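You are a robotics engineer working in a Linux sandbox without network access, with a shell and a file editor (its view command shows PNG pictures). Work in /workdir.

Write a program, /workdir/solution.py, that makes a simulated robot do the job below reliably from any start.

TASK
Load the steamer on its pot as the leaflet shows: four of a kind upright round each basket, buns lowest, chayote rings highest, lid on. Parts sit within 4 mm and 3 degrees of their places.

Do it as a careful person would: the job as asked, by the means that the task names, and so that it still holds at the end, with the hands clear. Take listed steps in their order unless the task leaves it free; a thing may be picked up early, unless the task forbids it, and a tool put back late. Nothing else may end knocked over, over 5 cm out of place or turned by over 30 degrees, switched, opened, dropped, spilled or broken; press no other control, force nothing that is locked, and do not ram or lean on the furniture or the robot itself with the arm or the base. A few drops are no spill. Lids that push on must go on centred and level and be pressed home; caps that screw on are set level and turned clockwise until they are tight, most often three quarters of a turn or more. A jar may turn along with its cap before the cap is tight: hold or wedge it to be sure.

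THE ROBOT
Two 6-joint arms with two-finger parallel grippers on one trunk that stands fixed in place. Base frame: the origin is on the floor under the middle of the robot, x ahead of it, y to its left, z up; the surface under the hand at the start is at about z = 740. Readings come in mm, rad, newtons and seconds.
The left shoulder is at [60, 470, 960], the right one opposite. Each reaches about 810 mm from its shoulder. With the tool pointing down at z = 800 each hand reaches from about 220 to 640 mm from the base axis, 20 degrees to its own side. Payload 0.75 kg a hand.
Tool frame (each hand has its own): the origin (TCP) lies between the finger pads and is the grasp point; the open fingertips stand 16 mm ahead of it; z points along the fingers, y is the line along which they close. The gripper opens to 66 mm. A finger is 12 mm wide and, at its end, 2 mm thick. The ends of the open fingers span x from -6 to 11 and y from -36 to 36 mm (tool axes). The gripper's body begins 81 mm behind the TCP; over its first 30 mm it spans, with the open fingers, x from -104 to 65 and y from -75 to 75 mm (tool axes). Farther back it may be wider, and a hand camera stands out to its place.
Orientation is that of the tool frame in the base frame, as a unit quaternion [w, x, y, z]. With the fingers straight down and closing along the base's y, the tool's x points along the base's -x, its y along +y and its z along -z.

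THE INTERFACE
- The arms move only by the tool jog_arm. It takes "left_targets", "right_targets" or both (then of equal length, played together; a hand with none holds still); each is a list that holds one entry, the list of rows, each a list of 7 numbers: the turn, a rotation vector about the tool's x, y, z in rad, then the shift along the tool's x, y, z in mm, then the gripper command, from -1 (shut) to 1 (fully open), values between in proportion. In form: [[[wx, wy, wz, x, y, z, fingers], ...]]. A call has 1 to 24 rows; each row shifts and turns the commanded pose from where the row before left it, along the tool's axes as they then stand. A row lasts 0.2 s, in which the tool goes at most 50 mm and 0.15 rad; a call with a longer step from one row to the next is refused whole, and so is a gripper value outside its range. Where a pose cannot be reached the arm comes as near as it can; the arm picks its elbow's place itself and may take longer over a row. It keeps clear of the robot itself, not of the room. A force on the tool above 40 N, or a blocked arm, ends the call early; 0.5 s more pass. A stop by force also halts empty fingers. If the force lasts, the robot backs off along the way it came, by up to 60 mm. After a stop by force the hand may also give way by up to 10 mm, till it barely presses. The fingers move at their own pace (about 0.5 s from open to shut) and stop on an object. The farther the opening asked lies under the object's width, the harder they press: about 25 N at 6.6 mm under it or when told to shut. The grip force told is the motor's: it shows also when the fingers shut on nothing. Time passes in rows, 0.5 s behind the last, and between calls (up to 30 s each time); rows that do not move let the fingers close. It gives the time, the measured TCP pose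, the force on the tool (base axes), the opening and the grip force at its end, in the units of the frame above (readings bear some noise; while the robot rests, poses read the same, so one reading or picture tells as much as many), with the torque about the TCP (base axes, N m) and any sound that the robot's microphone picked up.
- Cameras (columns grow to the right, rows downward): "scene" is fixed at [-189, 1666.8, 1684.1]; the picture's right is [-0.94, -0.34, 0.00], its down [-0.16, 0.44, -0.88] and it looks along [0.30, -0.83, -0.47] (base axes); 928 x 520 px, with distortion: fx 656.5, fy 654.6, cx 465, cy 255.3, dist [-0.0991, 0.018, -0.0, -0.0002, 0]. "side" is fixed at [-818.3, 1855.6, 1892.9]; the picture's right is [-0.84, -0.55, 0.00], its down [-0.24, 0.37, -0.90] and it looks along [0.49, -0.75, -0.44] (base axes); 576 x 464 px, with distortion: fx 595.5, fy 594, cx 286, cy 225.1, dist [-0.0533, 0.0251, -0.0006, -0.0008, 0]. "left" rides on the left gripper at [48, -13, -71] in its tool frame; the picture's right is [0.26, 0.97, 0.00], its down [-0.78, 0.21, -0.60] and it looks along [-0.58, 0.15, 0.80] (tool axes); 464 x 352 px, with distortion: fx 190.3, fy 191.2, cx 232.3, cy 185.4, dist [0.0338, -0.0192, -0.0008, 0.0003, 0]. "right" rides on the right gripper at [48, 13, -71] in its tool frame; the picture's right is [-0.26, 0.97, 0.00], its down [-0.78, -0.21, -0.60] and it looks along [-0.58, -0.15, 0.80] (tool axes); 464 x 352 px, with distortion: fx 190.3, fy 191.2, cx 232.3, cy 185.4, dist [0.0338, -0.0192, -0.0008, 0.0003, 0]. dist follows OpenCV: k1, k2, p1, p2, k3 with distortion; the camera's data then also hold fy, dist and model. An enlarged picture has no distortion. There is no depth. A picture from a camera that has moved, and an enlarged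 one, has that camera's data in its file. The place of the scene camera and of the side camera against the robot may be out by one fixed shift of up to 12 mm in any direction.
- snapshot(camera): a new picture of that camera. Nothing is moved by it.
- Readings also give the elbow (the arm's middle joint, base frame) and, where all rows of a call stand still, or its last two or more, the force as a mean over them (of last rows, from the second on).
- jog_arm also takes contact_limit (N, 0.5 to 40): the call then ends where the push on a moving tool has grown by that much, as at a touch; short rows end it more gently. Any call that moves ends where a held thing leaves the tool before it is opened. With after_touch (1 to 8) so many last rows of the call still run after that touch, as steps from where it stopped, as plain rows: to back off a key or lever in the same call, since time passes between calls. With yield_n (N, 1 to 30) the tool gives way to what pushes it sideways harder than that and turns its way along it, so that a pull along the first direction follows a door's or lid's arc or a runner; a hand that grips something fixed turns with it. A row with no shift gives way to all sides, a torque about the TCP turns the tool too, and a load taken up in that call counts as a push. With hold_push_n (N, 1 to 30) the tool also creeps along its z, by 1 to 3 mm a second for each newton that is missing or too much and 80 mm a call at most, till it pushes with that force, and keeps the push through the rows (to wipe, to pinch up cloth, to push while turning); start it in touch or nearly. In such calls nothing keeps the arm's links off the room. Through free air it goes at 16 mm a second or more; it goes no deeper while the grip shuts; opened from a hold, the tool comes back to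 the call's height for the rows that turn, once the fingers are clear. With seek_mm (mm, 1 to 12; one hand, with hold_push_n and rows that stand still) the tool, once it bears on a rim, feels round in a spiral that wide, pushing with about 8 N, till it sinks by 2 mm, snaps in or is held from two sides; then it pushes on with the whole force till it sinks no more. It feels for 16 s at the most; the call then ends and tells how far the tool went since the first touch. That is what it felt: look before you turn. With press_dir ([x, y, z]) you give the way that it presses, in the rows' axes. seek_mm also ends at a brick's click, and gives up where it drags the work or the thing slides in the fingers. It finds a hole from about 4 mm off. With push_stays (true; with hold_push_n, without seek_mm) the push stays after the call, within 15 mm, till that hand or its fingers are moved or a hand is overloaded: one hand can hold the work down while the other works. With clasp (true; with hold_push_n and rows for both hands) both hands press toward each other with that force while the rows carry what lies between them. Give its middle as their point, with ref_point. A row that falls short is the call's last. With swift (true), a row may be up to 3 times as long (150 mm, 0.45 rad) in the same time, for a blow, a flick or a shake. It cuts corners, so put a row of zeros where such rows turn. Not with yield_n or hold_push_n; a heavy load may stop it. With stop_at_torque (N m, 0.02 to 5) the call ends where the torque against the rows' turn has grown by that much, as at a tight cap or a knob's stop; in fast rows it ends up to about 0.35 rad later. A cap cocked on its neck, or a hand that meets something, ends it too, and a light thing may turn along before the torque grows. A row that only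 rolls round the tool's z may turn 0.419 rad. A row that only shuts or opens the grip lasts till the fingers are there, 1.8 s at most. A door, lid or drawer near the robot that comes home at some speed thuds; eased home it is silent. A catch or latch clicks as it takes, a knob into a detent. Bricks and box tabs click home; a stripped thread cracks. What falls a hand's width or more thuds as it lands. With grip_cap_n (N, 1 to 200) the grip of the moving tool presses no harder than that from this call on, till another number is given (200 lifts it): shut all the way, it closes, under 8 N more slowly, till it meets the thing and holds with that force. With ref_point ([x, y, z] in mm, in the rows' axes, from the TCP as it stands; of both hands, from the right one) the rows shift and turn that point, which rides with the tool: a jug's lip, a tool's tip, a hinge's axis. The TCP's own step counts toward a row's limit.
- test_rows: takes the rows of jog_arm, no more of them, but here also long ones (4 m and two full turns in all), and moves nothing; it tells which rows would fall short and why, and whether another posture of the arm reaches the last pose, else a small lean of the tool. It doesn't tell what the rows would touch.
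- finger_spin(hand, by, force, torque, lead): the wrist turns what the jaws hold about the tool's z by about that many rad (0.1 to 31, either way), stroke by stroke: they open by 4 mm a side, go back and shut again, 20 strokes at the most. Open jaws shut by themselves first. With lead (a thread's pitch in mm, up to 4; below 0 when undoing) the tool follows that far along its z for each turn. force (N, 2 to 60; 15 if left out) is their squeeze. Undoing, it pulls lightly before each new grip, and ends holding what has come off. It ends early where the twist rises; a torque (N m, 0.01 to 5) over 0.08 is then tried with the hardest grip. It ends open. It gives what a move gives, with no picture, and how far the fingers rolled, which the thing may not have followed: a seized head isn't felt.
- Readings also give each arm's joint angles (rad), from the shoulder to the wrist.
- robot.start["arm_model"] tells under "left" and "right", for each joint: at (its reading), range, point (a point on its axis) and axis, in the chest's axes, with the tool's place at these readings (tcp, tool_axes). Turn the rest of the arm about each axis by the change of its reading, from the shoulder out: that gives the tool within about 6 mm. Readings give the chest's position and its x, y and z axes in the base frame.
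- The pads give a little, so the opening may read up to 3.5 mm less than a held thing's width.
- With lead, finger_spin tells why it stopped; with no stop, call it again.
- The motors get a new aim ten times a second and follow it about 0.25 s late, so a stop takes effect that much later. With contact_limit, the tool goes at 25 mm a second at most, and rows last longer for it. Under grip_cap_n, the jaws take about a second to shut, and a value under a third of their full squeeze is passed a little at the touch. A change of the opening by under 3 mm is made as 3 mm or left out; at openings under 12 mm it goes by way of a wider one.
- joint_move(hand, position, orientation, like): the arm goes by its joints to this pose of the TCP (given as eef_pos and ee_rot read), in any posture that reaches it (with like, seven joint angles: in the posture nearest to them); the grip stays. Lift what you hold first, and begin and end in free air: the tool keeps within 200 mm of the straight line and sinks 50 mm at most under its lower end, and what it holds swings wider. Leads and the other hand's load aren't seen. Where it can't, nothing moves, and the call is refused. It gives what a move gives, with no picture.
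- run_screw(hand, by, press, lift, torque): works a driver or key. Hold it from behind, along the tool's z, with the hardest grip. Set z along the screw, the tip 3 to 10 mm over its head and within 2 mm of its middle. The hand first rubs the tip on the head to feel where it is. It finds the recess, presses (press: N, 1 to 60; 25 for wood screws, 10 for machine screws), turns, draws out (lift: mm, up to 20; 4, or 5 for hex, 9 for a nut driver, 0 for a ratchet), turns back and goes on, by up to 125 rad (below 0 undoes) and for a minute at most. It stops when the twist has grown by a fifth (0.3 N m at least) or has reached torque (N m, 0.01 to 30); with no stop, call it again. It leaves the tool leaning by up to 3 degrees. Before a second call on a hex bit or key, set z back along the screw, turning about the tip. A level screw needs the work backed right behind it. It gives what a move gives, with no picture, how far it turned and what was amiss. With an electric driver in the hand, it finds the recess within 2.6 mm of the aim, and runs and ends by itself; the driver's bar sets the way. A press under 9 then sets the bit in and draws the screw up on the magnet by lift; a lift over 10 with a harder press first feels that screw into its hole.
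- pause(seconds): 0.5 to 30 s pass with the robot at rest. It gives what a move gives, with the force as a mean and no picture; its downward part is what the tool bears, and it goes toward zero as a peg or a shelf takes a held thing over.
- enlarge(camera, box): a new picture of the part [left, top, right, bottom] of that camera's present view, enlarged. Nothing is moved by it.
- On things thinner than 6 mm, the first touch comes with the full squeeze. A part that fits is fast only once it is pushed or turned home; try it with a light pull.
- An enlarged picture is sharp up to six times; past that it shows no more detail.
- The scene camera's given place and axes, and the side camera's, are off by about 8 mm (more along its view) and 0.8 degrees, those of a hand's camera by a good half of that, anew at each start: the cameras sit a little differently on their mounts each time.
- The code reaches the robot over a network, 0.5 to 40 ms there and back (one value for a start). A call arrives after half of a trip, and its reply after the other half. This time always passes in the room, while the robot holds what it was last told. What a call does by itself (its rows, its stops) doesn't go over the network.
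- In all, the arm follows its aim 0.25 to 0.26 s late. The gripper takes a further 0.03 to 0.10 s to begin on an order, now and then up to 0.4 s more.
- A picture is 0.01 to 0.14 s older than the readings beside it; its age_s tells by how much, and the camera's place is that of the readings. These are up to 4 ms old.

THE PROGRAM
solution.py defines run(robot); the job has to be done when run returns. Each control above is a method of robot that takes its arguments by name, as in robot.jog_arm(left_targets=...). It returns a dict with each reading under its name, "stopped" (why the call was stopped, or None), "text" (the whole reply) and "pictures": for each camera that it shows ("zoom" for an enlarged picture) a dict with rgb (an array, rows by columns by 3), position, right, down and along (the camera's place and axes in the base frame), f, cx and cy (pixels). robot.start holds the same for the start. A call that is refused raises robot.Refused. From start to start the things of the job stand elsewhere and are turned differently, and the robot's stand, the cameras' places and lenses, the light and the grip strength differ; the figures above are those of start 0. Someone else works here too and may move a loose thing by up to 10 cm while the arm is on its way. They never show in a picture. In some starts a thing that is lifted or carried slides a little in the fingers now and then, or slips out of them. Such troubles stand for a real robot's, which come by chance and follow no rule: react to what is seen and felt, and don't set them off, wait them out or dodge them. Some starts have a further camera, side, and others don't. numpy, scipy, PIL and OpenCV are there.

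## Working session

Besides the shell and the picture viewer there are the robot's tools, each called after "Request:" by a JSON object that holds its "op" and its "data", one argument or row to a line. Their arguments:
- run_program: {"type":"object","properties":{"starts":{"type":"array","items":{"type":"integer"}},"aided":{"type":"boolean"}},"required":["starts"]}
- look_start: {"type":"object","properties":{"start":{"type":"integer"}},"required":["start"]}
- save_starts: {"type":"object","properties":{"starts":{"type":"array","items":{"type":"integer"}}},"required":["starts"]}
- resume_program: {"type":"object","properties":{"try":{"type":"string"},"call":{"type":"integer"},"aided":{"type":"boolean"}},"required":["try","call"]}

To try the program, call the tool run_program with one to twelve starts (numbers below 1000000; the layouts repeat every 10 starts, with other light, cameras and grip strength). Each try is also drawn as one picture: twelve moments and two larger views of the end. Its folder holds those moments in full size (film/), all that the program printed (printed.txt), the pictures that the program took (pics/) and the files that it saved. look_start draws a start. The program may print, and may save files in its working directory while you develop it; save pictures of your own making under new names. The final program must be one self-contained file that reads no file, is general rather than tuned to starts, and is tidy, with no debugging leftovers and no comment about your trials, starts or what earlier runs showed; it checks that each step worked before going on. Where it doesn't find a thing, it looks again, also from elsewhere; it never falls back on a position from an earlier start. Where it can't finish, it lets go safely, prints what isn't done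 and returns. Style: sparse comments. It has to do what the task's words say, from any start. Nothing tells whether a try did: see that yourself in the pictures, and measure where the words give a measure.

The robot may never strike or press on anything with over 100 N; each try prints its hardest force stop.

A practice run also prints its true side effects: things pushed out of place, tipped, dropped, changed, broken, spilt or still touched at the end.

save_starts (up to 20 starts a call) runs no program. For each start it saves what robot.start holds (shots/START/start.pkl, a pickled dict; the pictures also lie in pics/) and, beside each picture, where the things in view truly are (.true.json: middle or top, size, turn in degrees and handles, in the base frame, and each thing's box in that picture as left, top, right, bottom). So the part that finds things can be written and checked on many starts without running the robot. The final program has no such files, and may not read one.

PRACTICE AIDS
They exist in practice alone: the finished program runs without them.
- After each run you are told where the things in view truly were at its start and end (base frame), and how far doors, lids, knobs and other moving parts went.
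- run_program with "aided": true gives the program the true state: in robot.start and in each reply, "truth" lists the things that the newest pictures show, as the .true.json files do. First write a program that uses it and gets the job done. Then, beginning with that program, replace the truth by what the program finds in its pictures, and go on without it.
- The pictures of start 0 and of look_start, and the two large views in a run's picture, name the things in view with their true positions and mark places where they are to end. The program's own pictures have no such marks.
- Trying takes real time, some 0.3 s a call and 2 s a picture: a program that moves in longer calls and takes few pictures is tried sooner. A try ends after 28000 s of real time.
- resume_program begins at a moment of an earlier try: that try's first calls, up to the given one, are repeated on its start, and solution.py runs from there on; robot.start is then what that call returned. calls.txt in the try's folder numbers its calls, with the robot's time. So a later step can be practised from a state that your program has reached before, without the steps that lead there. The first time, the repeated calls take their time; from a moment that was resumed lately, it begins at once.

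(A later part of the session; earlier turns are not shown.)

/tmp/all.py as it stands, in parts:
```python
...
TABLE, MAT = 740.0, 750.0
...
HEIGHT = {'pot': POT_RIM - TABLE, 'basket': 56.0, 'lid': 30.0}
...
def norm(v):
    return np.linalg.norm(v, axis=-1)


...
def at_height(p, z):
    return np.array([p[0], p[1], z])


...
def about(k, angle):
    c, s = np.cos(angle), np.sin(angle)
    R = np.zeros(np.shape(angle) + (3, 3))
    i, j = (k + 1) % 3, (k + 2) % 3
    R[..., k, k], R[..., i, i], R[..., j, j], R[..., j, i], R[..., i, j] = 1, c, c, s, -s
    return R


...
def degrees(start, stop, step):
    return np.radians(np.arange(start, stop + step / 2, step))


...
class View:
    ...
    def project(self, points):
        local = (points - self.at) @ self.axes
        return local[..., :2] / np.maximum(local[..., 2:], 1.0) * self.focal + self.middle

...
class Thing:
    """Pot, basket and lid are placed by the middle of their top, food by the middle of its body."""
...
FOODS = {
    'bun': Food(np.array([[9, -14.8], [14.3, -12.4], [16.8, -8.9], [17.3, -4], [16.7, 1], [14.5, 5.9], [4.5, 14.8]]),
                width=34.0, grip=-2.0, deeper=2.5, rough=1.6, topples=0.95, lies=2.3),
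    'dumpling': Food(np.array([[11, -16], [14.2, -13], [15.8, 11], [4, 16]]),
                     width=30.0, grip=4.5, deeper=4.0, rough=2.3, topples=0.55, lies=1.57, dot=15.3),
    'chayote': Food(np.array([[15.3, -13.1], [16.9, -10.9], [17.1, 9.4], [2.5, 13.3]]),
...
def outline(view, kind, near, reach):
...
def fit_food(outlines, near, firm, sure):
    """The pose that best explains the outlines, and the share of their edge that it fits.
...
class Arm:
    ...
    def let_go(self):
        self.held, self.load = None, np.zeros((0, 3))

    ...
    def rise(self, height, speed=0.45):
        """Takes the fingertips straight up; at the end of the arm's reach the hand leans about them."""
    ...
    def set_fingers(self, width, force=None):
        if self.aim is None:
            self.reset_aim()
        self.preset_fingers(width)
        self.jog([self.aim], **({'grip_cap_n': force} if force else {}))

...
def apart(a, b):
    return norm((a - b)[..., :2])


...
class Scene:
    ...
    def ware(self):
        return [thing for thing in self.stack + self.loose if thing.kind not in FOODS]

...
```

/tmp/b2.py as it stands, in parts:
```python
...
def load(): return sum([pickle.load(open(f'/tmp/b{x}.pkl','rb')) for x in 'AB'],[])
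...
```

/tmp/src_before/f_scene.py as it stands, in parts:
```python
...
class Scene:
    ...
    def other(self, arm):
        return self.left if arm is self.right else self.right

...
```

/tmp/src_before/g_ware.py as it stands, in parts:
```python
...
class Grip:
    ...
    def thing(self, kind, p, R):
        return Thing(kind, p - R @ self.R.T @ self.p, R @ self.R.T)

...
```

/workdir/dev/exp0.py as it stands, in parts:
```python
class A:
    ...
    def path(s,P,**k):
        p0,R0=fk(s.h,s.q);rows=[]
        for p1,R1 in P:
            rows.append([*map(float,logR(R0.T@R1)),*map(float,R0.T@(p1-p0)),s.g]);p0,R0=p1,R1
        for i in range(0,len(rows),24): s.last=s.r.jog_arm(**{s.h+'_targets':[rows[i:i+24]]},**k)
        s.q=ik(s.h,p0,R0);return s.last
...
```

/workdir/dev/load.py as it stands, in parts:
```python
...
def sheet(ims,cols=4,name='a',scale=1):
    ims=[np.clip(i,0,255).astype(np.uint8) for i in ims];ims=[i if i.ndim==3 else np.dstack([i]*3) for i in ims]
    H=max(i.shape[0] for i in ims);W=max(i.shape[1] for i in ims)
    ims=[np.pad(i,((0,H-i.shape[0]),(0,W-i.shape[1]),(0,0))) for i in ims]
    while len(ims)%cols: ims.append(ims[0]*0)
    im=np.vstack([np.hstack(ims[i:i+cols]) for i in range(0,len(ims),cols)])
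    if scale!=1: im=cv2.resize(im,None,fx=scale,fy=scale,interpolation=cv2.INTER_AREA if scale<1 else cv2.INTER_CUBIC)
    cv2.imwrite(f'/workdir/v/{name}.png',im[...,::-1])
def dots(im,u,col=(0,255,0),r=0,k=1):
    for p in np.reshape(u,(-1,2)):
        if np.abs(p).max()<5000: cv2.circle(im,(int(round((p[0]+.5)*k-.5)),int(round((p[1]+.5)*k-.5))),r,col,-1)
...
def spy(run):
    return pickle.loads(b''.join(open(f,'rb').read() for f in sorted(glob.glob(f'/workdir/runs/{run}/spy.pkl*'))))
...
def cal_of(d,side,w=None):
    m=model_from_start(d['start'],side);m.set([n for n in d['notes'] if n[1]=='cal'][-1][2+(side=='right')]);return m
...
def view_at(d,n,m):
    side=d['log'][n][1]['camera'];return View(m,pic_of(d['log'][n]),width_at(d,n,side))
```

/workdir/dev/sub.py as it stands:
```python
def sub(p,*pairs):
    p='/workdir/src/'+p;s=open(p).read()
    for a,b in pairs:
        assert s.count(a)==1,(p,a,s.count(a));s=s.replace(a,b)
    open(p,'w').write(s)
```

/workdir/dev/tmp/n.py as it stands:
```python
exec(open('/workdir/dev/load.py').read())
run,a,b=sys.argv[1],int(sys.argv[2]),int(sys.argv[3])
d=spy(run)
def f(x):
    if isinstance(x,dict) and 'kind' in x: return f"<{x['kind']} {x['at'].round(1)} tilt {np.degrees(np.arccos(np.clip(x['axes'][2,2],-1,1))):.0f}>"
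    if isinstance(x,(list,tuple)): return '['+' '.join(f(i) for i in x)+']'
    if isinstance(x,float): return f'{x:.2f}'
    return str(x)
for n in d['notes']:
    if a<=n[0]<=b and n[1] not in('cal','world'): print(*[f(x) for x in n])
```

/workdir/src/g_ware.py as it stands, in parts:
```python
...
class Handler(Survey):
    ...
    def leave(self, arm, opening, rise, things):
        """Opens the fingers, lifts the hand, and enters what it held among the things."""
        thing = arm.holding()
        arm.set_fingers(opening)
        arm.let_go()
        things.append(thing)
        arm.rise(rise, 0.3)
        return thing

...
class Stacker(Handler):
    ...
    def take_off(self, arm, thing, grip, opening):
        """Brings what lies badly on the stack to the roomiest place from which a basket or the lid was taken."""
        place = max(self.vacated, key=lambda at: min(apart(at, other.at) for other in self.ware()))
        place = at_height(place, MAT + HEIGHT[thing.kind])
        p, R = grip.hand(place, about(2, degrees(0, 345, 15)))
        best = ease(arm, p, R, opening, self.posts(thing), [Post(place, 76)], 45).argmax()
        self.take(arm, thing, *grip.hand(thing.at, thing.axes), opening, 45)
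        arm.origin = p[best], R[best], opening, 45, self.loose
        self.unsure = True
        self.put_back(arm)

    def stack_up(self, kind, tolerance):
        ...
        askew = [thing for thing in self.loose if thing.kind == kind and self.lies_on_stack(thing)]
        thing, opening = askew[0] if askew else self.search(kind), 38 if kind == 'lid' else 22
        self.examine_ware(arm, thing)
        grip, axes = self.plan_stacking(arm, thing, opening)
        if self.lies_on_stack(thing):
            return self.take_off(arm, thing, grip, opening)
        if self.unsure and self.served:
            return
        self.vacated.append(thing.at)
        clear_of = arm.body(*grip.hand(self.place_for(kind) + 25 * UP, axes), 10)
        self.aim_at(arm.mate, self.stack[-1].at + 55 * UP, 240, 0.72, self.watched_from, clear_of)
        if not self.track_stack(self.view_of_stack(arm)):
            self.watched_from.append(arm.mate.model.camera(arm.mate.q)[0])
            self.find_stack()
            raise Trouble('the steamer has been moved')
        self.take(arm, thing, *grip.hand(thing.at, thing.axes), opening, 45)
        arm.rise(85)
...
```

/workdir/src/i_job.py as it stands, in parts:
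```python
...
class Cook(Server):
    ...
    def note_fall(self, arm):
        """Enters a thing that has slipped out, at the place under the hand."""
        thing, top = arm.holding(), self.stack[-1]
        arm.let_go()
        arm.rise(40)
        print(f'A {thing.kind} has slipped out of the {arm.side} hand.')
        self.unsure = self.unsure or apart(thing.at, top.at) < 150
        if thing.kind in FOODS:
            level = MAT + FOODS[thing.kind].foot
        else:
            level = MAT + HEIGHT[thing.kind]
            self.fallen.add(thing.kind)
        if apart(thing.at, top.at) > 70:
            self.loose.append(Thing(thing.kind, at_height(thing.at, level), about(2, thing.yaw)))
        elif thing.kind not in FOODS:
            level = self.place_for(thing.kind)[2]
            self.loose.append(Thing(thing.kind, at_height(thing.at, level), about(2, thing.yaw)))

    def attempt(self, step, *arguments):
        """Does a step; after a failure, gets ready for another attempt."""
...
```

```bash
cd /workdir && cat src/h_food.py; cat > /tmp/q1.py <<'EOF'
exec(open('/workdir/dev/load.py').read())
d=spy('033_start198')
for n in range(163,180):
    name,k,r=d['log'][n]
    print(n,name,{a:b for a,b in k.items() if 'targets' not in a and a not in('like',)},r.get('right_eef_pos'),r.get('right_gripper_width'),r.get('right_gripper_force'),r.get('stopped'))
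    for t in (r.get('truth') or {}).get('things',[]) if isinstance(r.get('truth'),dict) else (r.get('truth') or []):
        if 'bun' in t['name'] and name in('snapshot','enlarge'): print('     ',t['centre'],t.get('tilt'))
EOF
python3 /tmp/q1.py
```

```text
# ---------------------------------------------------------------- serving the food

LEANS, ASLANT = degrees(-45, 60, 5), 0.22
HAND_AXES = tool_axes(*np.meshgrid(degrees(0, 355, 5), LEANS, indexing='ij'))
DROPS = np.array([0.8, 3.0, 6.0, 10.0])


def opening_for(piece):
    return FOODS[piece.kind].width + (7.5 if piece.tilt < ASLANT else 15)


def pads_on(piece, depth=0.0):
    """Where the middle of the finger pads is to be."""
    grip, axis = FOODS[piece.kind].grip - depth, piece.axes[:, 2]
    return piece.at + min(grip, grip * max(axis[2], 0)) * axis + 2 * (piece.tilt > ASLANT) * UP


@dataclass
class Options:
    """Poses of a hand and their ratings; on a grid, the hand's lean runs along the last axis of these."""
    rating: np.ndarray
    p: np.ndarray
    R: np.ndarray

    def __getitem__(self, which):
        return Options(self.rating[which], self.p[which], np.broadcast_to(self.R, self.p.shape + (3,))[which])

    def best_by_lean(self):
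        leans = np.arange(len(LEANS))
        return self[np.unravel_index(self.rating.reshape(-1, len(leans)).argmax(0), self.rating.shape[:-1]) + (leans,)]


@dataclass
class Turn:
    """A way to take a piece and put it down; slant is the angle that is left to the axis aimed at."""
    rating: float
    slant: float = np.pi
    arm: Arm = None
    taking: Options = None
    setting: Options = None


class Server(Stacker):
    """Either hand serves; food that it cannot reach is handed on by way of the table."""

    def slots(self, kind, share=0.5):
        """The four places in the top basket, round a middle that lies between the pot's and the basket's."""
        pot, top = self.stack[0], self.stack[-1]
        middle = at_height(pot.at + share * (top.at - pot.at), top.at[2] - BASKET_DEPTH + FOODS[kind].foot)
        return middle + SLOT_RADIUS * heading(pot.yaw + degrees(45, 315, 90))

    def misfit(self, piece, kind):
        off = max(norm(self.slots(kind, share) - piece.at).min() for share in (0, 1))
        return off + 100 * (piece.kind != kind or piece.tilt > ASLANT)

    def basket_posts(self, pieces, but):
        top = self.stack[-1].at
        wall = Post(top, *BASKET_BAND, top[2] - BASKET_DEPTH)
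        return [wall] + [posts_of(piece)[0] for piece in pieces if piece is not but]

    def ways_to_take(self, arm, piece, depth=0.0):
        p, axis, penalty = pads_on(piece, depth) - HAND_AXES @ PAD, piece.axes[:, 2], 0
        ground = piece.at[2] - FOODS[piece.kind].extent(-axis[2:])[0]
        if piece in self.served:
            aside, up = (part[:, None, None, None] for part in grid((0, -3.5, 3.5), (0, 3)))
            p = p + aside * np.cross(HAND_AXES[..., 1], UP) + up * UP
            posts, penalty = self.basket_posts(self.served, piece), 0.4 * (np.abs(aside) + up)[..., 0]
        else:
            posts = self.posts(piece)
        skew = np.abs(np.sin(2 * np.arcsin((HAND_AXES[..., 1] @ axis).clip(-1, 1))))
        rating = ease(arm, p, np.broadcast_to(HAND_AXES, p.shape + (3,)), opening_for(piece), posts, [], 50, ground)
        return Options(self.vary(rating - (4 if piece.kind == 'bun' else 9) * skew - penalty), p, HAND_AXES)

    def ways_to_set(self, arm, piece, posts, depth=0.0):
        """For each lean, the best pose that lets go of a piece a little over where it is to stand."""
        p = pads_on(piece, depth) + DROPS[:, None, None, None] * UP - HAND_AXES @ PAD
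        ground = piece.at[2] - FOODS[piece.kind].foot
        rating = ease(arm, p, np.broadcast_to(HAND_AXES, p.shape + (3,)), opening_for(piece), posts, [], 50, ground)
        return Options(rating - 0.8 * (DROPS - DROPS[0])[:, None, None], p, HAND_AXES).best_by_lean()

    def ways_to_slot(self, arm, piece, index, depth=0.0):
        standing = Thing(piece.kind, self.slots(piece.kind)[index], np.eye(3))
        return self.ways_to_set(arm, standing, self.basket_posts(self.served, piece), depth)

    def slot_ratings(self, kind):
        """How well each arm can fill each slot when the other three are full."""
        pieces = [Thing(kind, slot, np.eye(3)) for slot in self.slots(kind)]
        return np.array([[self.ways_to_set(arm, piece, self.basket_posts(pieces, piece)).rating.max()
                          for piece in pieces] for arm in self.arms])

    @contextlib.contextmanager
    def without(self, piece):
        """Plans as if a piece had been lifted."""
        loose, self.loose = self.loose, [thing for thing in self.loose if thing is not piece]
        try:
            yield
        finally:
            self.loose = loose

    def free_spots(self, piece):
        """Other places to put a piece down, first those that are roomy, near to both hands and far from the edge."""
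        points = self.ground
        cost = np.max([apart(points, arm.shoulder) for arm in self.arms], 0)
        cost += 6 * (55 - self.room).clip(0) + 4 * (160 - apart(points, self.stack[0].at)).clip(0)
        cost += 2 * (self.front + 120 - points[:, 0]).clip(0)
        for thing in self.loose + self.stack[:1]:
            if thing is not piece:
                gap = apart(points, thing.at) - 60 * (thing.kind not in FOODS)
                cost += np.where(gap < 52, np.inf, 12 * (75 - gap).clip(0))
        cost[(points[:, 0] < 225) | (self.room < 24) | (apart(points, piece.at) < 36 * (piece.tilt < ASLANT))] = np.inf
        while cost.min(initial=np.inf) < 1450:
            spot = points[cost.argmin()]
            cost[apart(points, spot) < 36] = np.inf
            yield spot

    def spare_spots(self, piece, index):
        """Free places, first those to which a piece is easily brought, and from there to the slot of that index."""
        fetch = np.array([[self.ways_to_take(arm, piece).rating.max()] for arm in self.arms])
        onward = fetch
        if index is not None:
            onward = np.array([self.ways_to_slot(arm, piece, index).rating for arm in self.arms])
        enough, worse = min(fetch.max(), onward.max(), 3.5) - 1.5, []
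        for spot in itertools.islice(self.free_spots(piece), 70):
            standing = Thing(piece.kind, spot + FOODS[piece.kind].foot * UP, np.eye(3))
            with self.without(piece):
                there = [self.ways_to_take(arm, standing).best_by_lean().rating for arm in self.arms]
            rating = min(np.minimum(there, fetch).max(), np.minimum(there, onward).max())
            if rating > enough:
                yield spot
            else:
                worse.append((rating, spot))
        yield from best_first(worse)

    def examine_food(self, piece):
        """Measures a loose piece from the side, and from another side too if it lies askew."""
        arm, eyes, views = self.nearer_arm(piece.at + [0, 50, 0]), [], []
        for _ in range(3):
            self.aim_at(arm, piece.at, 160, 0.9, eyes)
            view = arm.look_closely(surroundings(piece))
            eyes.append(view.at)
            seen = food_in(views + [view], piece, 18, np.diag([0.02, 0.02, 0.15]), 10)
            self.log('examine', arm.side, piece, seen)
            if not seen:
                views.clear()
                self.seek(piece, lambda: self.notice_food(arm.look(), piece.at, 160))
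                continue
            piece.at, piece.axes, kind = seen.at, seen.axes, kind_of(view, seen)
            complete = self.setbacks > 2 and sum(other.kind == kind for other in self.pieces() + self.served) >= 4
            if kind != piece.kind and kind in self.kinds_left() and not complete:
                piece.kind = kind
                raise Trouble(f'a {kind} was taken for something else')
            if piece.tilt < 0.15 or views:
                piece.axes = piece.axes if piece.tilt > ASLANT else np.eye(3)
                return self.notice_food(arm.look(), piece.at, 120, piece)
            views.append(view)
        if not views:
            self.phantoms.append(piece.at)
            self.lose(piece, 'is not where it was')

    def look_past(self, arm):
        """A view past the held piece, whose place between the fingers is measured on the way."""
        piece, R, view = arm.holding(), arm.pose()[1], arm.look()
        seen = food_in([view], piece, 8, R.T * [[0.05], [3.0], [1.5]], 300, 0.45, 0.3)
        self.log('hand', piece, seen, None if not seen else (seen.at - piece.at) @ R)
        if seen and norm(seen.at - piece.at) < 10:
            piece.at = seen.at
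            arm.hold(piece)
        view.hide(piece.hull())
        return view

    def best_turn(self, piece, axis, settings, depth=0.0):
        """The way that brings a piece nearest to an axis, given each arm's ways to put it down."""
        best, topples = Turn(-np.inf), FOODS[piece.kind].topples
        for arm, setting in zip(self.arms, settings):
            taking = self.ways_to_take(arm, piece, depth)
            taking, setting = taking[taking.rating > -4 - 4 * self.setbacks], setting[setting.rating > -6]
            if taking.rating.size and setting.rating.size:
                slant = np.arccos((piece.axes[:, 2] @ taking.R @ (axis @ setting.R).T).clip(-1, 1))
                rating = joint_rating(taking.rating[:, None], setting.rating)
                rating -= 12 * slant + 25 * ramp(slant, topples - 0.3, topples + 0.05)
                i, j = np.unravel_index(rating.argmax(), rating.shape)
                if rating[i, j] > best.rating:
                    best = Turn(rating[i, j], slant[i, j], arm, taking[i], setting[j])
        return best

    def plan_aside(self, piece, spot):
        """Stands a piece up if one move can, and else lays it down pointing the way from which one move can."""
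        food = FOODS[piece.kind]
        standing = Thing(piece.kind, spot + food.foot * UP, np.eye(3))
        for depth in (food.deeper, 0.0) if piece.tilt < ASLANT else (0.0,):
            upright = [self.ways_to_set(arm, standing, self.posts(piece), depth) for arm in self.arms]
            direct = self.best_turn(piece, UP, upright, depth)
            if direct.rating > 2:
                break
        if direct.rating > -5 or piece.tilt < food.topples:
            return direct
        with self.without(piece):
            at = spot + food.extent(-np.cos([food.lies]))[0] * UP
            lying = [Thing(piece.kind, at, about(2, yaw) @ about(1, food.lies)) for yaw in degrees(0, 330, 30)]
            ratings = [self.best_turn(goal, UP, upright).rating for goal in lying]
            goal = lying[np.argmax(ratings)]
            settings = [self.ways_to_take(arm, goal) for arm in self.arms]
        detour = self.best_turn(piece, goal.axes[:, 2], settings)
        detour.rating = min(max(ratings), detour.rating + 15) - 10
        return max(direct, detour, key=lambda plan: plan.rating)

    def set_aside(self, piece, index=None):
        """Puts a piece down between the hands, as nearly upright as it can be turned."""
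        food, opening, plans = FOODS[piece.kind], opening_for(piece), []
        for spot in itertools.islice(self.spare_spots(piece, index), 10):
            plans.append((self.plan_aside(piece, spot), spot))
            if plans[-1][0].rating > -5:
                break
        if not plans:
            raise Trouble('there is no room to put food down')
        plan, spot = max(plans, key=lambda pair: pair[0].rating)
        if not plan.arm:
            raise Trouble(f'no grip was found for a {piece.kind}')
        arm, R = plan.arm, plan.setting.R
        self.log('aside', arm.side, piece, spot, plan.rating, np.degrees([np.arcsin(-plan.taking.R[2, 0]), np.arcsin(-R[2, 0]), plan.slant]))
        self.take(arm, piece, plan.taking.p, plan.taking.R, opening, 50)
        arm.rise(60)
        self.move(arm, plan.setting.p + 50 * UP, R, 0.65)
        self.notice_food(self.look_past(arm), spot, 70)
        if any(apart(thing.at, spot) < 48 for thing in self.loose):
            raise Trouble('the place for putting food down is taken')
        p = spot + (food.extent(-piece.axes[2:, 2])[0] + DROPS[0]) * UP - R @ arm.grip.point
        arm.lower(at_height(p, max(p[2], plan.setting.p[2] - 1)), R, arm.grip.point, 3, 1.5, 2)
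        self.leave(arm, opening, 50, self.loose)
        piece.at, piece.axes = at_height(piece.at, spot[2] + food.foot), np.eye(3)
        self.handed_on = piece

    def set_in_slot(self, arm, index, p, R, depth):
        """Lowers the held piece to its slot, correcting the pose p, R by sight, and measures it there."""
        piece = arm.held
        lift = (p + R @ PAD - self.slots(piece.kind)[index])[2] - FOODS[piece.kind].grip + depth
        self.move(arm, p + 50 * UP, R, 0.65)
        if not self.track_stack(self.look_past(arm), 11):
            self.unsure = True
            raise Trouble('the steamer is not where it was')
        slot = self.slots(piece.kind)[index]
        miss = arm.lower(slot + lift * UP - R @ arm.grip.point, R, arm.grip.point, 0.8, 1.5, 1.0)
        self.log('slot', arm.side, index, miss, arm.holding().at - slot)
        if norm(miss) > 5:
            raise Trouble(f'a {piece.kind} did not get down into the basket')
        self.leave(arm, opening_for(piece), 50, self.served)
        piece.at, piece.axes = at_height(piece.at, slot[2]), np.eye(3)
        view = arm.look()
        self.track_stack(view, 16)
        seen = self.measure_served(view, piece)
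        self.unsure = not seen or seen.tilt > ASLANT
        if not self.unsure:
            piece.at, piece.axes = seen.at, seen.axes
        self.log('left', piece, self.unsure, piece.at - self.slots(piece.kind)[index])

    def measure_served(self, view, piece):
        """A piece as it is seen in the top basket, or None."""
        level = self.stack[-1].at[2] - BASKET_DEPTH + FOODS[piece.kind].foot
        near, sure = Thing(piece.kind, at_height(piece.at, level), np.eye(3)), 60
        if piece in self.served and piece.tilt < ASLANT:
            sure = (90 if piece.kind == 'bun' else 250) * (1 + 1.5 * burnt_out(view, near))
        return food_in([view], near, 12, np.diag([0.02, 0.02, 2.0]), sure, 0.55, 0.75)

    def check_basket(self):
        """Notes what lies in the top basket; a piece that has fallen or gone calls for a second look."""
        top, standing = self.stack[-1], sum(piece.tilt < ASLANT for piece in self.served)
        arm = self.nearer_arm(top.at)
        self.aim_at(arm, top.at - 20 * UP, 200 + 50 * (self.setbacks % 2), 1.45)
        view = arm.look_closely(circle(top.at, 90))
        if not self.track_stack(view):
            self.find_stack()
            raise Trouble('the steamer has been moved')
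        found = []
        for piece in self.served + spot_food(view, self.kinds_left(), top.at - 25 * UP, 100):
            if apart(piece.at, top.at) > 62 or any(apart(piece.at, other.at) < 24 for other in found):
                continue
            seen = self.measure_served(view, piece)
            if seen and all(apart(seen.at, other.at) > 24 for other in found):
                if piece not in self.served and kind_of(view, seen) in self.kinds_left():
                    seen.kind = kind_of(view, seen)
                found.append(seen)
        self.log('check', [self.misfit(piece, piece.kind) for piece in found], *found)
        if sum(piece.tilt < ASLANT for piece in found) < standing and not self.setbacks:
            raise Trouble('not all the food was seen upright in the basket')
        self.served[:], self.unsure = found, False

    def serve(self, kind, piece):
        """Takes a piece to a slot if one hand can do that well, and else to the table between the hands."""
        slots, ratings = self.slots(kind), self.slot_ratings(kind)
        others = [other for other in self.served if other is not piece]
        free = [i for i in range(4) if all(apart(other.at, slots[i]) > 33 for other in others)]
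        if piece.kind != kind or not free:
            return self.set_aside(piece)
        index = min(free, key=lambda i: ratings[:, i].max() - 100 * (apart(piece.at, slots[i]) < 15))
        direct, plans = piece in self.served or piece is self.handed_on, []
        if piece.tilt > ASLANT or self.setbacks > (3 if direct else 1):
            return self.set_aside(piece, index)
        for (arm, able), depth in itertools.product(zip(self.arms, ratings[:, index]), (0.0, FOODS[kind].deeper)):
            if direct or able > ratings[:, index].max() - 1:
                taking = self.ways_to_take(arm, piece, depth).best_by_lean()
                setting = self.ways_to_slot(arm, piece, index, depth)
                rating = joint_rating(taking.rating, setting.rating)
                i = rating.argmax()
                if min(taking.rating[i], setting.rating[i]) > (3 if depth else -5 if direct else min(able - 1.5, 2)):
                    plans.append((rating[i] + depth, arm, taking[i], setting[i], depth))
        if not plans:
            return self.set_aside(piece, index)
        _, arm, taking, setting, depth = max(plans, key=lambda plan: plan[0])
        self.log('direct', arm.side, piece, index, [piece in self.served, np.arcsin(-setting.R[2, 0]), depth])
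        self.take(arm, piece, taking.p, taking.R, opening_for(piece), 50)
        arm.rise(60)
        self.set_in_slot(arm, index, setting.p, setting.R, depth)
163 jog_arm {} [408.2, -327.3, 770.9] 42.1 0.1 None
164 jog_arm {'grip_cap_n': 3.5} [409.7, -326.4, 770.9] 29.4 3.3 None
165 jog_arm {} [409.4, -326.9, 831.3] 29.4 3.1 None
166 jog_arm {} [409.5, -326.9, 831.4] 29.4 3.5 None
167 jog_arm {} [393.1, -111.8, 814.4] 29.4 2.9 None
168 snapshot {'camera': 'right'} None None None None
      [494.0, -510.0, 755.0] 0
      [390.0, -115.0, 807.0] 1
      [339.0, -359.0, 765.0] 0
      [482.0, -395.0, 765.0] 0
169 jog_arm {} [394.7, -112.8, 780.2] 18.9 6.0 stopped in row 5 (right hand): the held thing left the tool; the commanded pose is now the measured one
170 pause {'seconds': 1.0} [395.6, -112.1, 781.7] 16.1 2.0 None
171 joint_move {'hand': 'right', 'position': [400.537952485481, -107.00500432838174, 794.6532819575775], 'orientation': [0.005007272601488393, -0.07765000297306063, 0.9965625477223535, 0.02843400669110575]} [395.4, -112.1, 782.1] 15.4 2.1 None
172 jog_arm {} [395.4, -112.1, 782.1] 15.4 2.2 None
173 jog_arm {} [395.0, -112.2, 805.9] 0.0 8.7 stopped in row 3 (right hand): the held thing left the tool; the commanded pose is now the measured one
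174 pause {'seconds': 1.0} [395.7, -112.3, 805.7] 0.0 8.3 None
175 joint_move {'hand': 'right', 'position': [400.18898060460873, -107.6493368927371, 818.802614312775], 'orientation': [0.004657046859339387, -0.07809130636294154, 0.9965471412542156, 0.02781825018094815]} [395.1, -113.1, 805.8] 0.0 8.7 None
176 jog_arm {} [326.5, -335.7, 841.8] 65.8 0.2 None
177 enlarge {'camera': 'right', 'box': [189, 51, 315, 146]} None None None None
      [494.0, -510.0, 755.0] 0
      [388.0, -116.0, 755.0] 0
      [339.0, -359.0, 765.0] 0
      [482.0, -395.0, 765.0] 0
178 snapshot {'camera': 'right'} None None None None
      [494.0, -510.0, 755.0] 0
      [388.0, -116.0, 755.0] 0
      [339.0, -359.0, 765.0] 0
      [482.0, -395.0, 765.0] 0
179 jog_arm {} [343.3, -358.8, 822.4] 41.6 0.0 None
```

```bash
cd /workdir && cat > /tmp/e3.py <<'EOF'
exec(open('dev/sub.py').read())
sub('i_job.py',("""        arm.let_go()
        arm.rise(40)
        print(""","""        arm.let_go()
        print("""),("""            self.loose.append(Thing(thing.kind, at_height(thing.at, level), about(2, thing.yaw)))

    def attempt""","""            self.loose.append(Thing(thing.kind, at_height(thing.at, level), about(2, thing.yaw)))
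        if arm.width > 2:
            arm.set_fingers(arm.width + 12)
        arm.rise(40)

    def attempt"""))
sub('g_ware.py',("""        place = max(self.vacated, key=lambda at: min(apart(at, other.at) for other in self.ware()))
        place = at_height(place, MAT + HEIGHT[thing.kind])
""","""        room = [min(175, *(apart(at, other.at) for other in self.ware())) - 300 * tilt for at, tilt in self.vacated]
        place = at_height(self.vacated[np.argmax(room)][0], MAT + HEIGHT[thing.kind])
"""),("self.vacated.append(thing.at)","self.vacated.append((thing.at, thing.tilt))"),
("to the roomiest place from which","to a roomy, level place from which"))
EOF
python3 /tmp/n.py 033_start197 225 277; cat > /tmp/q2.py <<'EOF'
exec(open('/workdir/dev/load.py').read())
d=spy('033_start197')
m=cal_of(d,'right');ims=[]
for n in (276,278,282,293,301,315):
    v=view_at(d,n,m);im=v.rgb.clip(0,255).astype(np.uint8).copy();im[v.free==0]//=2;dots(im,v.project(np.array([286.2,-188.6,763.1])),(255,0,0),3);ims.append(cv2.resize(im,(600,450)))
sheet(ims,3,'a')
EOF
python3 /tmp/q2.py; cat /tmp/r1a.txt /tmp/r1b.txt
```

```text
235 examine right <bun [344.4 -62.6 764.8] tilt 0> <bun [344.6 -63.  764.7] tilt 0>
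236 direct left <bun [344.6 -63.  764.7] tilt 0> 0 [False -0.09 2.50]
240 hover left <bun [344.6 -63.  764.7] tilt 0> <bun [345.1 -62.3 764.7] tilt 0>
242 down [ 0.84 -0.13 -0.39]
243 shut bun 30.80
249 hand <bun [352.7  75.7 879.7] tilt 0> <bun [352.6  75.7 879.3] tilt 0> [-0.04  0.06  0.4 ]
252 slot left 0 [-0.06 -0.31  0.43] [0.06 0.31 0.37]
255 left <bun [353.3  76.7 828.8] tilt 0> False [-0.12  0.22 -0.13]
257 examine right <bun [ 360.7 -384.4  762.8] tilt 0> <bun [ 364.6 -390.2  751.7] tilt 132>
260 examine right <bun [ 364.6 -390.2  751.7] tilt 132> <bun [ 364.8 -390.1  752.1] tilt 132>
261 aside right <bun [ 364.8 -390.1  752.1] tilt 132> [ 287.28 -188.61  750.  ] -14.93 [0.   0.   0.26]
263 hover right <bun [ 364.8 -390.1  752.1] tilt 132> <bun [ 364.4 -390.5  752.4] tilt 132>
266 down [ 0.07 -0.09 -0.59]
267 shut bun 32.00
270 hand <bun [ 287.6 -188.3  813.6] tilt 131> <bun [ 287.4 -188.   813. ] tilt 131> [-0.38  0.03  0.67]
277 examine right <bun [ 286.8 -188.1  764.8] tilt 0> <bun [ 285.7 -188.3  763. ] tilt 135>
== 033_start186
36 lid level_in/notice_ware [561.34 421.48 779.66] [ 0.16  0.51 -0.41] 0.3
== 033_start191
```

View /workdir/v/a.png

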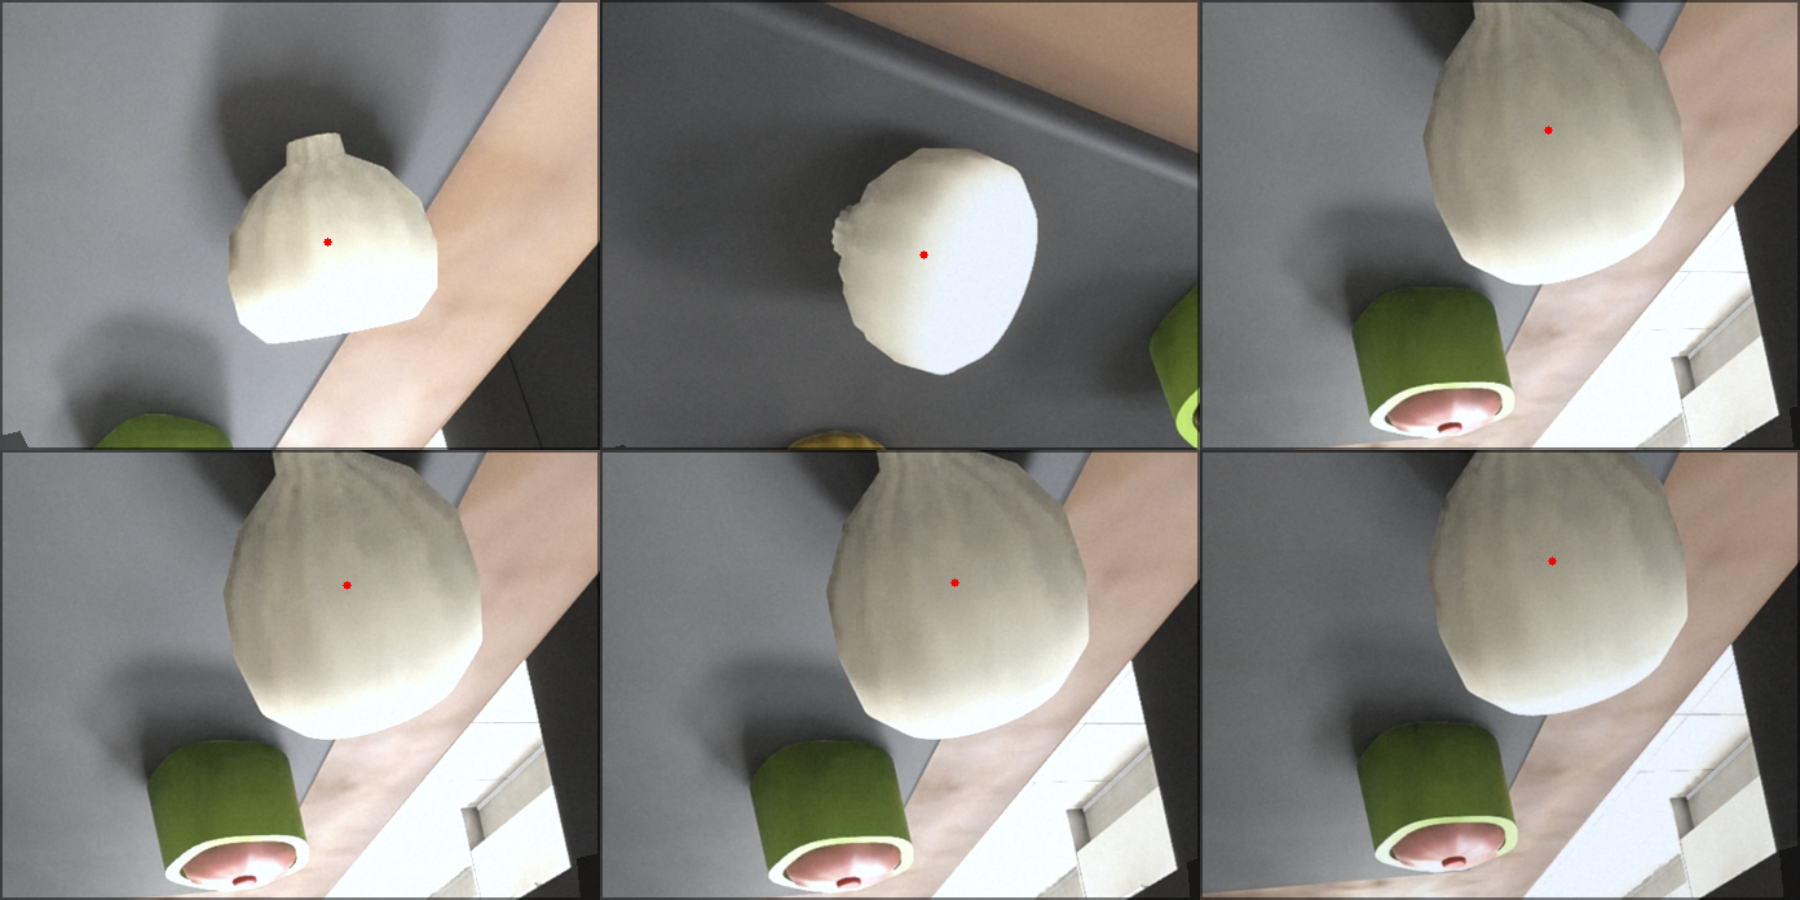

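```bash
cd /workdir && python3 /tmp/e3.py; cat src/c_b_food.py
```

```text
# ---------------------------------------------------------------- food

@dataclass
class Food:
    """Measures of one kind; profile holds (radius, height) pairs, and heights count from its middle.

    The pads hold it at the height grip, or lower by deeper where there is room. Its outline is uneven by rough.
    It falls over from the tilt topples and then rests at the tilt lies; dot is the height of the garnish.
    """
    profile: np.ndarray
    width: float
    grip: float
    deeper: float
    rough: float
    topples: float
    lies: float
    dot: float = 0.0

    @property
    def foot(self):
        return -self.profile[0, 1]

    def extent(self, rise):
        """How far the body reaches along directions with this part along its axis."""
        radii, heights = self.profile.T
        return (np.sqrt(1 - rise.clip(-1, 1)[..., None] ** 2) * radii + rise[..., None] * heights).max(-1)


FOODS = {
    'bun': Food(np.array([[9, -14.8], [14.3, -12.4], [16.8, -8.9], [17.3, -4], [16.7, 1], [14.5, 5.9], [4.5, 14.8]]),
                width=34.0, grip=-2.0, deeper=2.5, rough=1.6, topples=0.95, lies=2.3),
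    'dumpling': Food(np.array([[11, -16], [14.2, -13], [15.8, 11], [4, 16]]),
                     width=30.0, grip=4.5, deeper=4.0, rough=2.3, topples=0.55, lies=1.57, dot=15.3),
    'chayote': Food(np.array([[15.3, -13.1], [16.9, -10.9], [17.1, 9.4], [2.5, 13.3]]),
                    width=33.0, grip=6.0, deeper=5.0, rough=1.9, topples=0.6, lies=1.57, dot=13.5),
}


def colour_maps(view, kind, pixels):
    """A map that is high on this kind of food, and one that is high on the filling."""
    red, yellow, rgb = sample(view.redness, pixels), sample(view.yellowness, pixels), sample(view.rgb, pixels)
    if kind == 'bun':
        return 1.6 * np.log(rgb[..., 2] + 10) - ramp(np.abs(red) + yellow, 0.15, 0.45), 0 * red
    filling = ramp(red - yellow, 0.08, 0.18) * ramp(red, 0.08, 0.16)
    if kind == 'chayote':
        return ramp(-red, -0.04, 0.05) * ramp(yellow, 0.08, 0.2), filling
    return ramp(yellow - 1.8 * red, 0.12, 0.36) * ramp(red, -0.06, 0.0), filling


def spot_food(view, kinds, centre, half, front=0.0):
    """Rough places of the food in a level square, on a table that begins at x = front."""
    points, pixels, seen = view.plan_view(centre, half, 2.0)
    whole = cv2.filter2D(seen.astype(np.float32), -1, disc(0, 20, 2)) > 0.97
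    whole &= points[..., 0] > front - 10
    seen &= view.on_plane(pixels, TABLE)[..., 0] > front + 4
    ring = np.round(circle(np.zeros(3), 16, 12)[:, :2]).astype(int)
    found = []
    for kind in kinds:
        body, filling = colour_maps(view, kind, pixels)
        inside = cv2.filter2D(body, -1, disc(0, 12 if kind == 'bun' else 18, 2))
        smooth = np.where(seen, blur(body, 1.5), np.median(body[seen]) if seen.any() else 0)
        around = np.sort([np.roll(smooth, shift, (0, 1)) for shift in ring], 0)[-4]
        score = (inside - around) * whole
        if kind == 'bun':
            colour = cv2.filter2D(sample(np.abs(view.redness) + np.abs(view.yellowness), pixels), -1, disc(0, 10, 2))
            score *= 0.45 * (colour < 0.24)
        else:
            score += 0.6 * np.minimum(cv2.filter2D(filling, -1, disc(0, 18, 2)), score.clip(0))
        found += [(score[i, j], Thing(kind, points[i, j], np.eye(3))) for i, j in peaks(score, 0.25, 13)]
    found = best_first(found)
    return [thing for k, thing in enumerate(found) if all(norm(thing.at - other.at) > 24 for other in found[:k])]


@dataclass
class Outline:
    """What one view shows of a piece of food: rays to its edge, filling and dot, and the axis of its pleats."""
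    view: View
    middle: np.ndarray
    rays: np.ndarray
    tried: int
    filling: np.ndarray = None
    dot: np.ndarray = None
    pleats: np.ndarray = None
    pleated: float = 0.0


def all_directions(count):
    k = np.arange(count)
    z = 1 - 2 * k / (count - 1)
    return heading(2.39996 * k) * np.sqrt(1 - z * z)[:, None] + z[:, None] * UP


def pleat_axis(shade, flat, usable):
    """The axis, in the picture's frame, of which the creases on a bun are meridians, and how sure that is."""
    down, right = np.gradient(blur(shade, 1.3))
    (yy, xy), (_, xx) = np.gradient(down), np.gradient(right)
    bend = xx - yy + 2j * xy
    depth = (xx + yy + np.abs(bend)) / 2
    crease = (depth > 0.25) & (norm(flat) < 13.5) & usable
    weights, across = np.minimum(depth, np.abs(bend)).clip(0, 1.5)[crease], heading(np.angle(bend[crease]) / 2)
    normals = np.c_[flat[crease], np.sqrt(15 ** 2 - norm(flat[crease]) ** 2)] / 15
    across = unit(across - (across * normals).sum(1, keepdims=True) * normals)
    axes = all_directions(800)
    rise = axes @ normals.T
    agreement = np.exp(-(axes @ across.T) ** 2 / (1.03 - rise ** 2) / 0.06) - 0.17
    score = (agreement * weights * ramp(rise, -0.1, 0.5)).sum(1)
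    return axes[score.argmax()], ramp(score.max(), 60, 260) ** 2


def brightest(view):
    return max(np.percentile(view.rgb[..., 1], 99.7), 215)


def outline(view, kind, near, reach):
    step, half = 0.4, 28.0 + reach
    frame, grain = tipped(unit(view.at - near)), (near - view.at) @ view.axes[:, 2] / view.focal[0]
    offsets = np.arange(-half, half + step / 2, step)
    flat = np.stack(np.meshgrid(offsets, offsets), -1)
    pixels = view.project(near + flat @ frame[:, :2].T)
    free, rgb = sample(view.free, pixels), sample(view.rgb, pixels)
    body, filling = colour_maps(view, kind, pixels)
    if kind != 'bun':
        seam = step * round(1 + 5 * np.clip(grain, 0, 2))
        body = np.maximum(body, cv2.dilate(filling, np.uint8(disc(0, seam, step) > 0)))
        body = cv2.morphologyEx(body, cv2.MORPH_CLOSE, np.uint8(disc(0, 3.2, step) > 0))
    inside = cv2.filter2D(np.where(free > 0.99, body, body.mean()), -1, disc(0, 17, step))
    slopes = np.dstack(np.gradient(blur(body, 1.5))[::-1]) * (blur(free, 2) > 0.98)[..., None]
    slopes /= norm(slopes)[..., None] + 0.03
    band = disc(14.5, 20, step)
    outward = unit(np.dstack(np.mgrid[:len(band), :len(band)][::-1]) - (len(band) - 1) / 2 + 1e-6)
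    edge = -sum(cv2.filter2D(slopes[..., k].astype(np.float32), -1, band * outward[..., k]) for k in (0, 1))
    score = 0.3 * inside + 3 * edge - 2e-4 * norm(flat) ** 2
    middle = flat.reshape(-1, 2)[np.where(norm(flat) <= reach, score, -np.inf).argmax()]
    if kind != 'bun':
        white = brightest(view)
        glare = ramp(rgb[..., 1] / white, 0.86, 0.95) * ramp(rgb[..., 1] - rgb[..., 0], -14, -4)
        body = np.max([body, glare, ramp(rgb.min(-1) / white, 0.78, 0.9)], 0)

    def ray(spot):
        return unit(near + spot @ frame[:, :2].T - view.at)

    radii, ways = np.arange(8.0, 27.0, step / 2), heading(degrees(0, 354, 6))[:, :2]
    # A bun's shading pulls its middle aside, and an edge with wood on its inner side is not the bun's.
    shift, wooden = 0, np.float32((kind == 'bun') * ramp(sample(view.redness, pixels), 0.07, 0.15))
    for _ in range(3 if kind == 'bun' else 1):
        middle = middle + shift
        spokes = middle + ways[:, None] * radii[:, None]
        falls = -gaussian_filter1d(sample(blur(body, 0.8), (spokes + half) / step), 2, axis=1, order=1) * 5
        merit = falls.clip(0, 0.5) * (1 + 0.04 * radii) + 0.2 * falls
        best = (merit * (1 - 0.6 * sample(wooden, (spokes - 3 * ways[:, None] + half) / step))).argmax(1)
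        rows, open_view = np.arange(len(best)), sample(free, (spokes + half) / step) > 0.99
        in_sight = open_view[:, radii < 19].all(1)
        good = in_sight & open_view[rows, np.minimum(best + 4, len(radii) - 1)] & (falls[rows, best] > 0.15)
        shift = (good * (radii[best] - 16).clip(-4, 4)) @ ways / 25
    bleed = (0.4 if kind == 'bun' else 0.8) * grain
    found = Outline(view, ray(middle), ray((spokes[rows, best] - bleed * ways)[good]), in_sight.sum())
    filling = filling * (norm(flat - middle) < 21) * (free > 0.99)
    area = filling.sum() * step ** 2
    if kind == 'bun':
        axis, found.pleated = pleat_axis(rgb[..., 2], flat - middle, free > 0.99)
        found.pleats = frame @ axis
    elif area > 25:
        centre = np.tensordot(filling, flat) / filling.sum()
        found.filling = ray(centre)
        warmth = np.log((rgb[..., 0] + 10) / (rgb[..., 2] + 10))
        shifts = circle(np.zeros(3), 11, 8)[:, :2].round().astype(int)
        ring = np.sort([np.roll(blur(warmth, 1.5), shift, (0, 1)) for shift in shifts], 0)
        score = (blur(warmth, 3) - ring[-2]) * (norm(flat - centre) < 7)
        peak = flat.reshape(-1, 2)[score.argmax()]
        if area > 130 and score.max() > 0.08 and norm(peak - centre) < 6.3:
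            weights = (score - score.max() / 2).clip(0) * (norm(flat - peak) < 4)
            found.dot = ray(np.tensordot(weights, flat) / weights.sum())
    return found


def fit_food(outlines, near, firm, sure):
    """The pose that best explains the outlines, and the share of their edge that it fits.

    The rows of firm weigh the shift from the piece near, and sure the turn away from its axis (None keeps the axis).
    """
    kind, axis = near.kind, near.axes[:, 2]
    food, fans, eyes, spots = FOODS[kind], [], [], []
    for seen in outlines:
        outward = unit(seen.rays * (seen.rays @ seen.middle)[:, None] - seen.middle)
        swing = degrees(-48, 48, 8)[:, None]
        fans.append(outward[:, None] * np.cos(swing) + np.cross(seen.rays, outward)[:, None] * np.sin(swing))
        eyes.append(np.tile(seen.view.at, (len(seen.rays), 1)))
        for ray, height, weight in ((seen.filling, food.dot - 4.5, 0.7), (seen.dot, food.dot, 3.0)):
            if ray is not None:
                spots += [(normal, normal @ seen.view.at, height, weight) for normal in tipped(ray)[:, :2].T]
    fans = np.concatenate(fans)
    if len(fans) < 12:
        return None, 0.0
    levels = (fans * np.concatenate(eyes)[:, None]).sum(-1)
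    fixed = [(row / norm(row), row @ near.at / norm(row), 0, norm(row)) for row in firm]
    normals, offsets, heights, weights = (np.array(column) for column in zip(*spots, *fixed))
    soft = np.arange(len(weights)) < len(spots)
    axes, centre = np.vstack([axis, all_directions(160)]) if sure else axis[None], near.at
    for spread in (0.15, 0.05, 0.017, 0.0) if sure else (0.0,):
        reaches = levels - food.extent(np.einsum('ai,rki->ark', axes, fans))
        goals = offsets - heights * (axes @ normals.T)
        centres = np.tile(centre, (len(axes), 1))
        for scale in (4, 2, 1, 1):
            gaps = reaches - np.einsum('ai,rki->ark', centres, fans)
            rows = np.concatenate([fans[np.arange(len(fans)), gaps.argmax(-1)], np.tile(normals, (len(axes), 1, 1))], 1)
            misses = np.c_[gaps.max(-1), goals - centres @ normals.T]
            scales = np.r_[np.full(len(fans), scale), np.where(soft, 3 * scale / weights, 1e3)]
            trust = np.r_[np.ones(len(fans)), weights ** 2] / (1 + (misses / scales) ** 2)
            weighted = np.swapaxes(rows * trust[..., None], 1, 2)
            centres = centres + np.linalg.solve(weighted @ rows, weighted @ misses[..., None])[..., 0]
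        costs = (np.r_[np.ones(len(fans)), weights ** 2] * scales ** 2 * np.log1p((misses / scales) ** 2)).sum(1)
        costs += (sure or 0) * np.minimum(1 - axes @ axis, 0.1)
        for seen in outlines:
            facing = -axes @ seen.middle
            if kind == 'bun':
                costs += 200 * seen.pleated * np.minimum(1 - axes @ seen.pleats, 0.3)
                costs += 15 * (seen.pleated < 0.04) * ramp(facing, 0.1, 0.5)
            elif seen.filling is not None:
                costs += 40 * ramp(-facing, 0.2, 0.5)
            else:
                costs += 40 * ramp(facing, 0.1, 0.5)
        best = costs.argmin()
        centre, top = centres[best], axes[best]
        axes = unit(top + spread * np.stack(grid(*[np.arange(-2, 3)] * 2), -1) @ tipped(top)[:, :2].T)
    share = (np.abs(misses[best, :len(fans)]) < food.rough).sum() / sum(seen.tried for seen in outlines)
    return Thing(kind, centre, tipped(top)), share


def food_in(views, near, reach, firm=np.diag([0.02, 0.02, 0.8]), sure=30, least=0.62, slack=0.15):
    """A piece of food, measured within reach of where it is thought to be; a turn under slack is put down to noise."""
    outlines = [outline(view, near.kind, near.at, reach) for view in views]
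    piece, share = fit_food(outlines, near, firm, sure)
    if share > least:
        return fit_food(outlines, near, firm, None)[0] if piece.axes[:, 2] @ near.axes[:, 2] > np.cos(slack) else piece


def colours_of(view, piece, radius):
    """The colours in a disc round a piece's middle."""
    flat = square(radius, 1.0).reshape(-1, 2)
    pixels = view.project(piece.at + flat[norm(flat) < radius] @ tipped(unit(view.at - piece.at))[:, :2].T)
    return sample(blur(view.rgb, 0.7), pixels)[sample(view.free, pixels) > 0.99]


def burnt_out(view, piece):
    """Whether overexposure hides the pleats or the filling."""
    green = colours_of(view, piece, 13)[:, 1]
    return (green > 0.96 * brightest(view)).sum() > (0.85 if piece.kind == 'bun' else 0.45) * len(green)


def kind_of(view, piece):
    """What a measured piece is; only a chayote has a red garnish, or green where it is not overexposed."""
    rgb, white = colours_of(view, piece, 16), view.model.white
    red, yellow = -np.diff(np.log(np.minimum(rgb, 255 * white.min()) + 4)).T
    unclipped = rgb[:, 0] / white[0] < 0.88 * np.percentile((rgb / white).max(1), 98)
    if ((red < -0.075) & (yellow > 0.3) & unclipped | (red - yellow > 0.45)).mean() > 0.008:
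        return 'chayote'
    vivid = (red > np.maximum(yellow + 0.05, 0.06)) | (yellow - 1.8 * red > 0.17)
    return 'dumpling' if vivid.mean() + (red + yellow > 0.3).mean() > 0.32 else 'bun'
```

```bash
cd /workdir && cat > /tmp/q3.py <<'EOF'
exec(open('/workdir/dev/load.py').read())
for r in sorted(glob.glob('/workdir/runs/03[0-3]_*'))+sorted(glob.glob('/workdir/runs/029_*')):
    r=os.path.basename(r)
    try: d=spy(r)
    except Exception: continue
    H=[n for n in d['notes'] if n[1]=='hover' and n[3]['kind'] in FOODS and n[4] is None]
    for n in H:
        side=n[2];m=cal_of(d,side);v=view_at(d,n[0]-1,m);t=Thing(**n[3]);firm=np.diag([0.02,0.02,2.0])
        out=[]
        for reach in (15,2):
            p,s=fit_food([outline(v,t.kind,t.at,reach)],t,firm,150);out.append((round(float(s),2),p and (p.at-t.at).round(1)))
        tr=d['log'][n[0]-1][2].get('truth');tr=tr.get('things',[]) if isinstance(tr,dict) else tr or []
        dist=min([norm(np.array(x['centre'])-t.at) for x in tr] or [-1])
        print(r,n[0],t.kind,round(np.degrees(t.tilt)),out,'true dist',round(dist),flush=True)
EOF
python3 /tmp/q3.py; cat /tmp/r1a.txt /tmp/r1b.txt
```

```text
032_start196 468 dumpling 0 [(0.0, None), (0.0, None)] true dist 52
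033_start179 502 dumpling 0 [(0.0, None), (0.0, None)] true dist 46
033_start196 657 chayote 0 [(0.0, None), (0.0, None)] true dist 70
033_start197 283 bun 135 [(0.12, array([-6.8,  5.5,  0.4])), (0.42, array([-0.2,  2. ,  0.1]))] true dist 10
033_start197 294 bun 135 [(0.12, array([-6.8,  5.8,  0.4])), (0.54, array([-0.6,  1.8,  0.1]))] true dist 10
033_start197 302 bun 135 [(0.13, array([-7.2,  7.7,  0.5])), (0.48, array([-0.9,  3.3,  0.2]))] true dist 10
033_start197 495 dumpling 0 [(0.0, None), (0.0, None)] true dist 62
029_start177 301 bun 126 [(0.35, array([-1.1,  4.3,  0.5])), (0.72, array([ 1. , -0.7, -0. ]))] true dist 8
029_start177 312 bun 126 [(0.42, array([-0.5,  3. ,  0.5])), (0.74, array([ 1.6, -1.8, -0. ]))] true dist 8
== 033_start186
36 lid level_in/notice_ware [561.34 421.48 779.66] [ 0.16  0.51 -0.41] 0.3
== 033_start191
```

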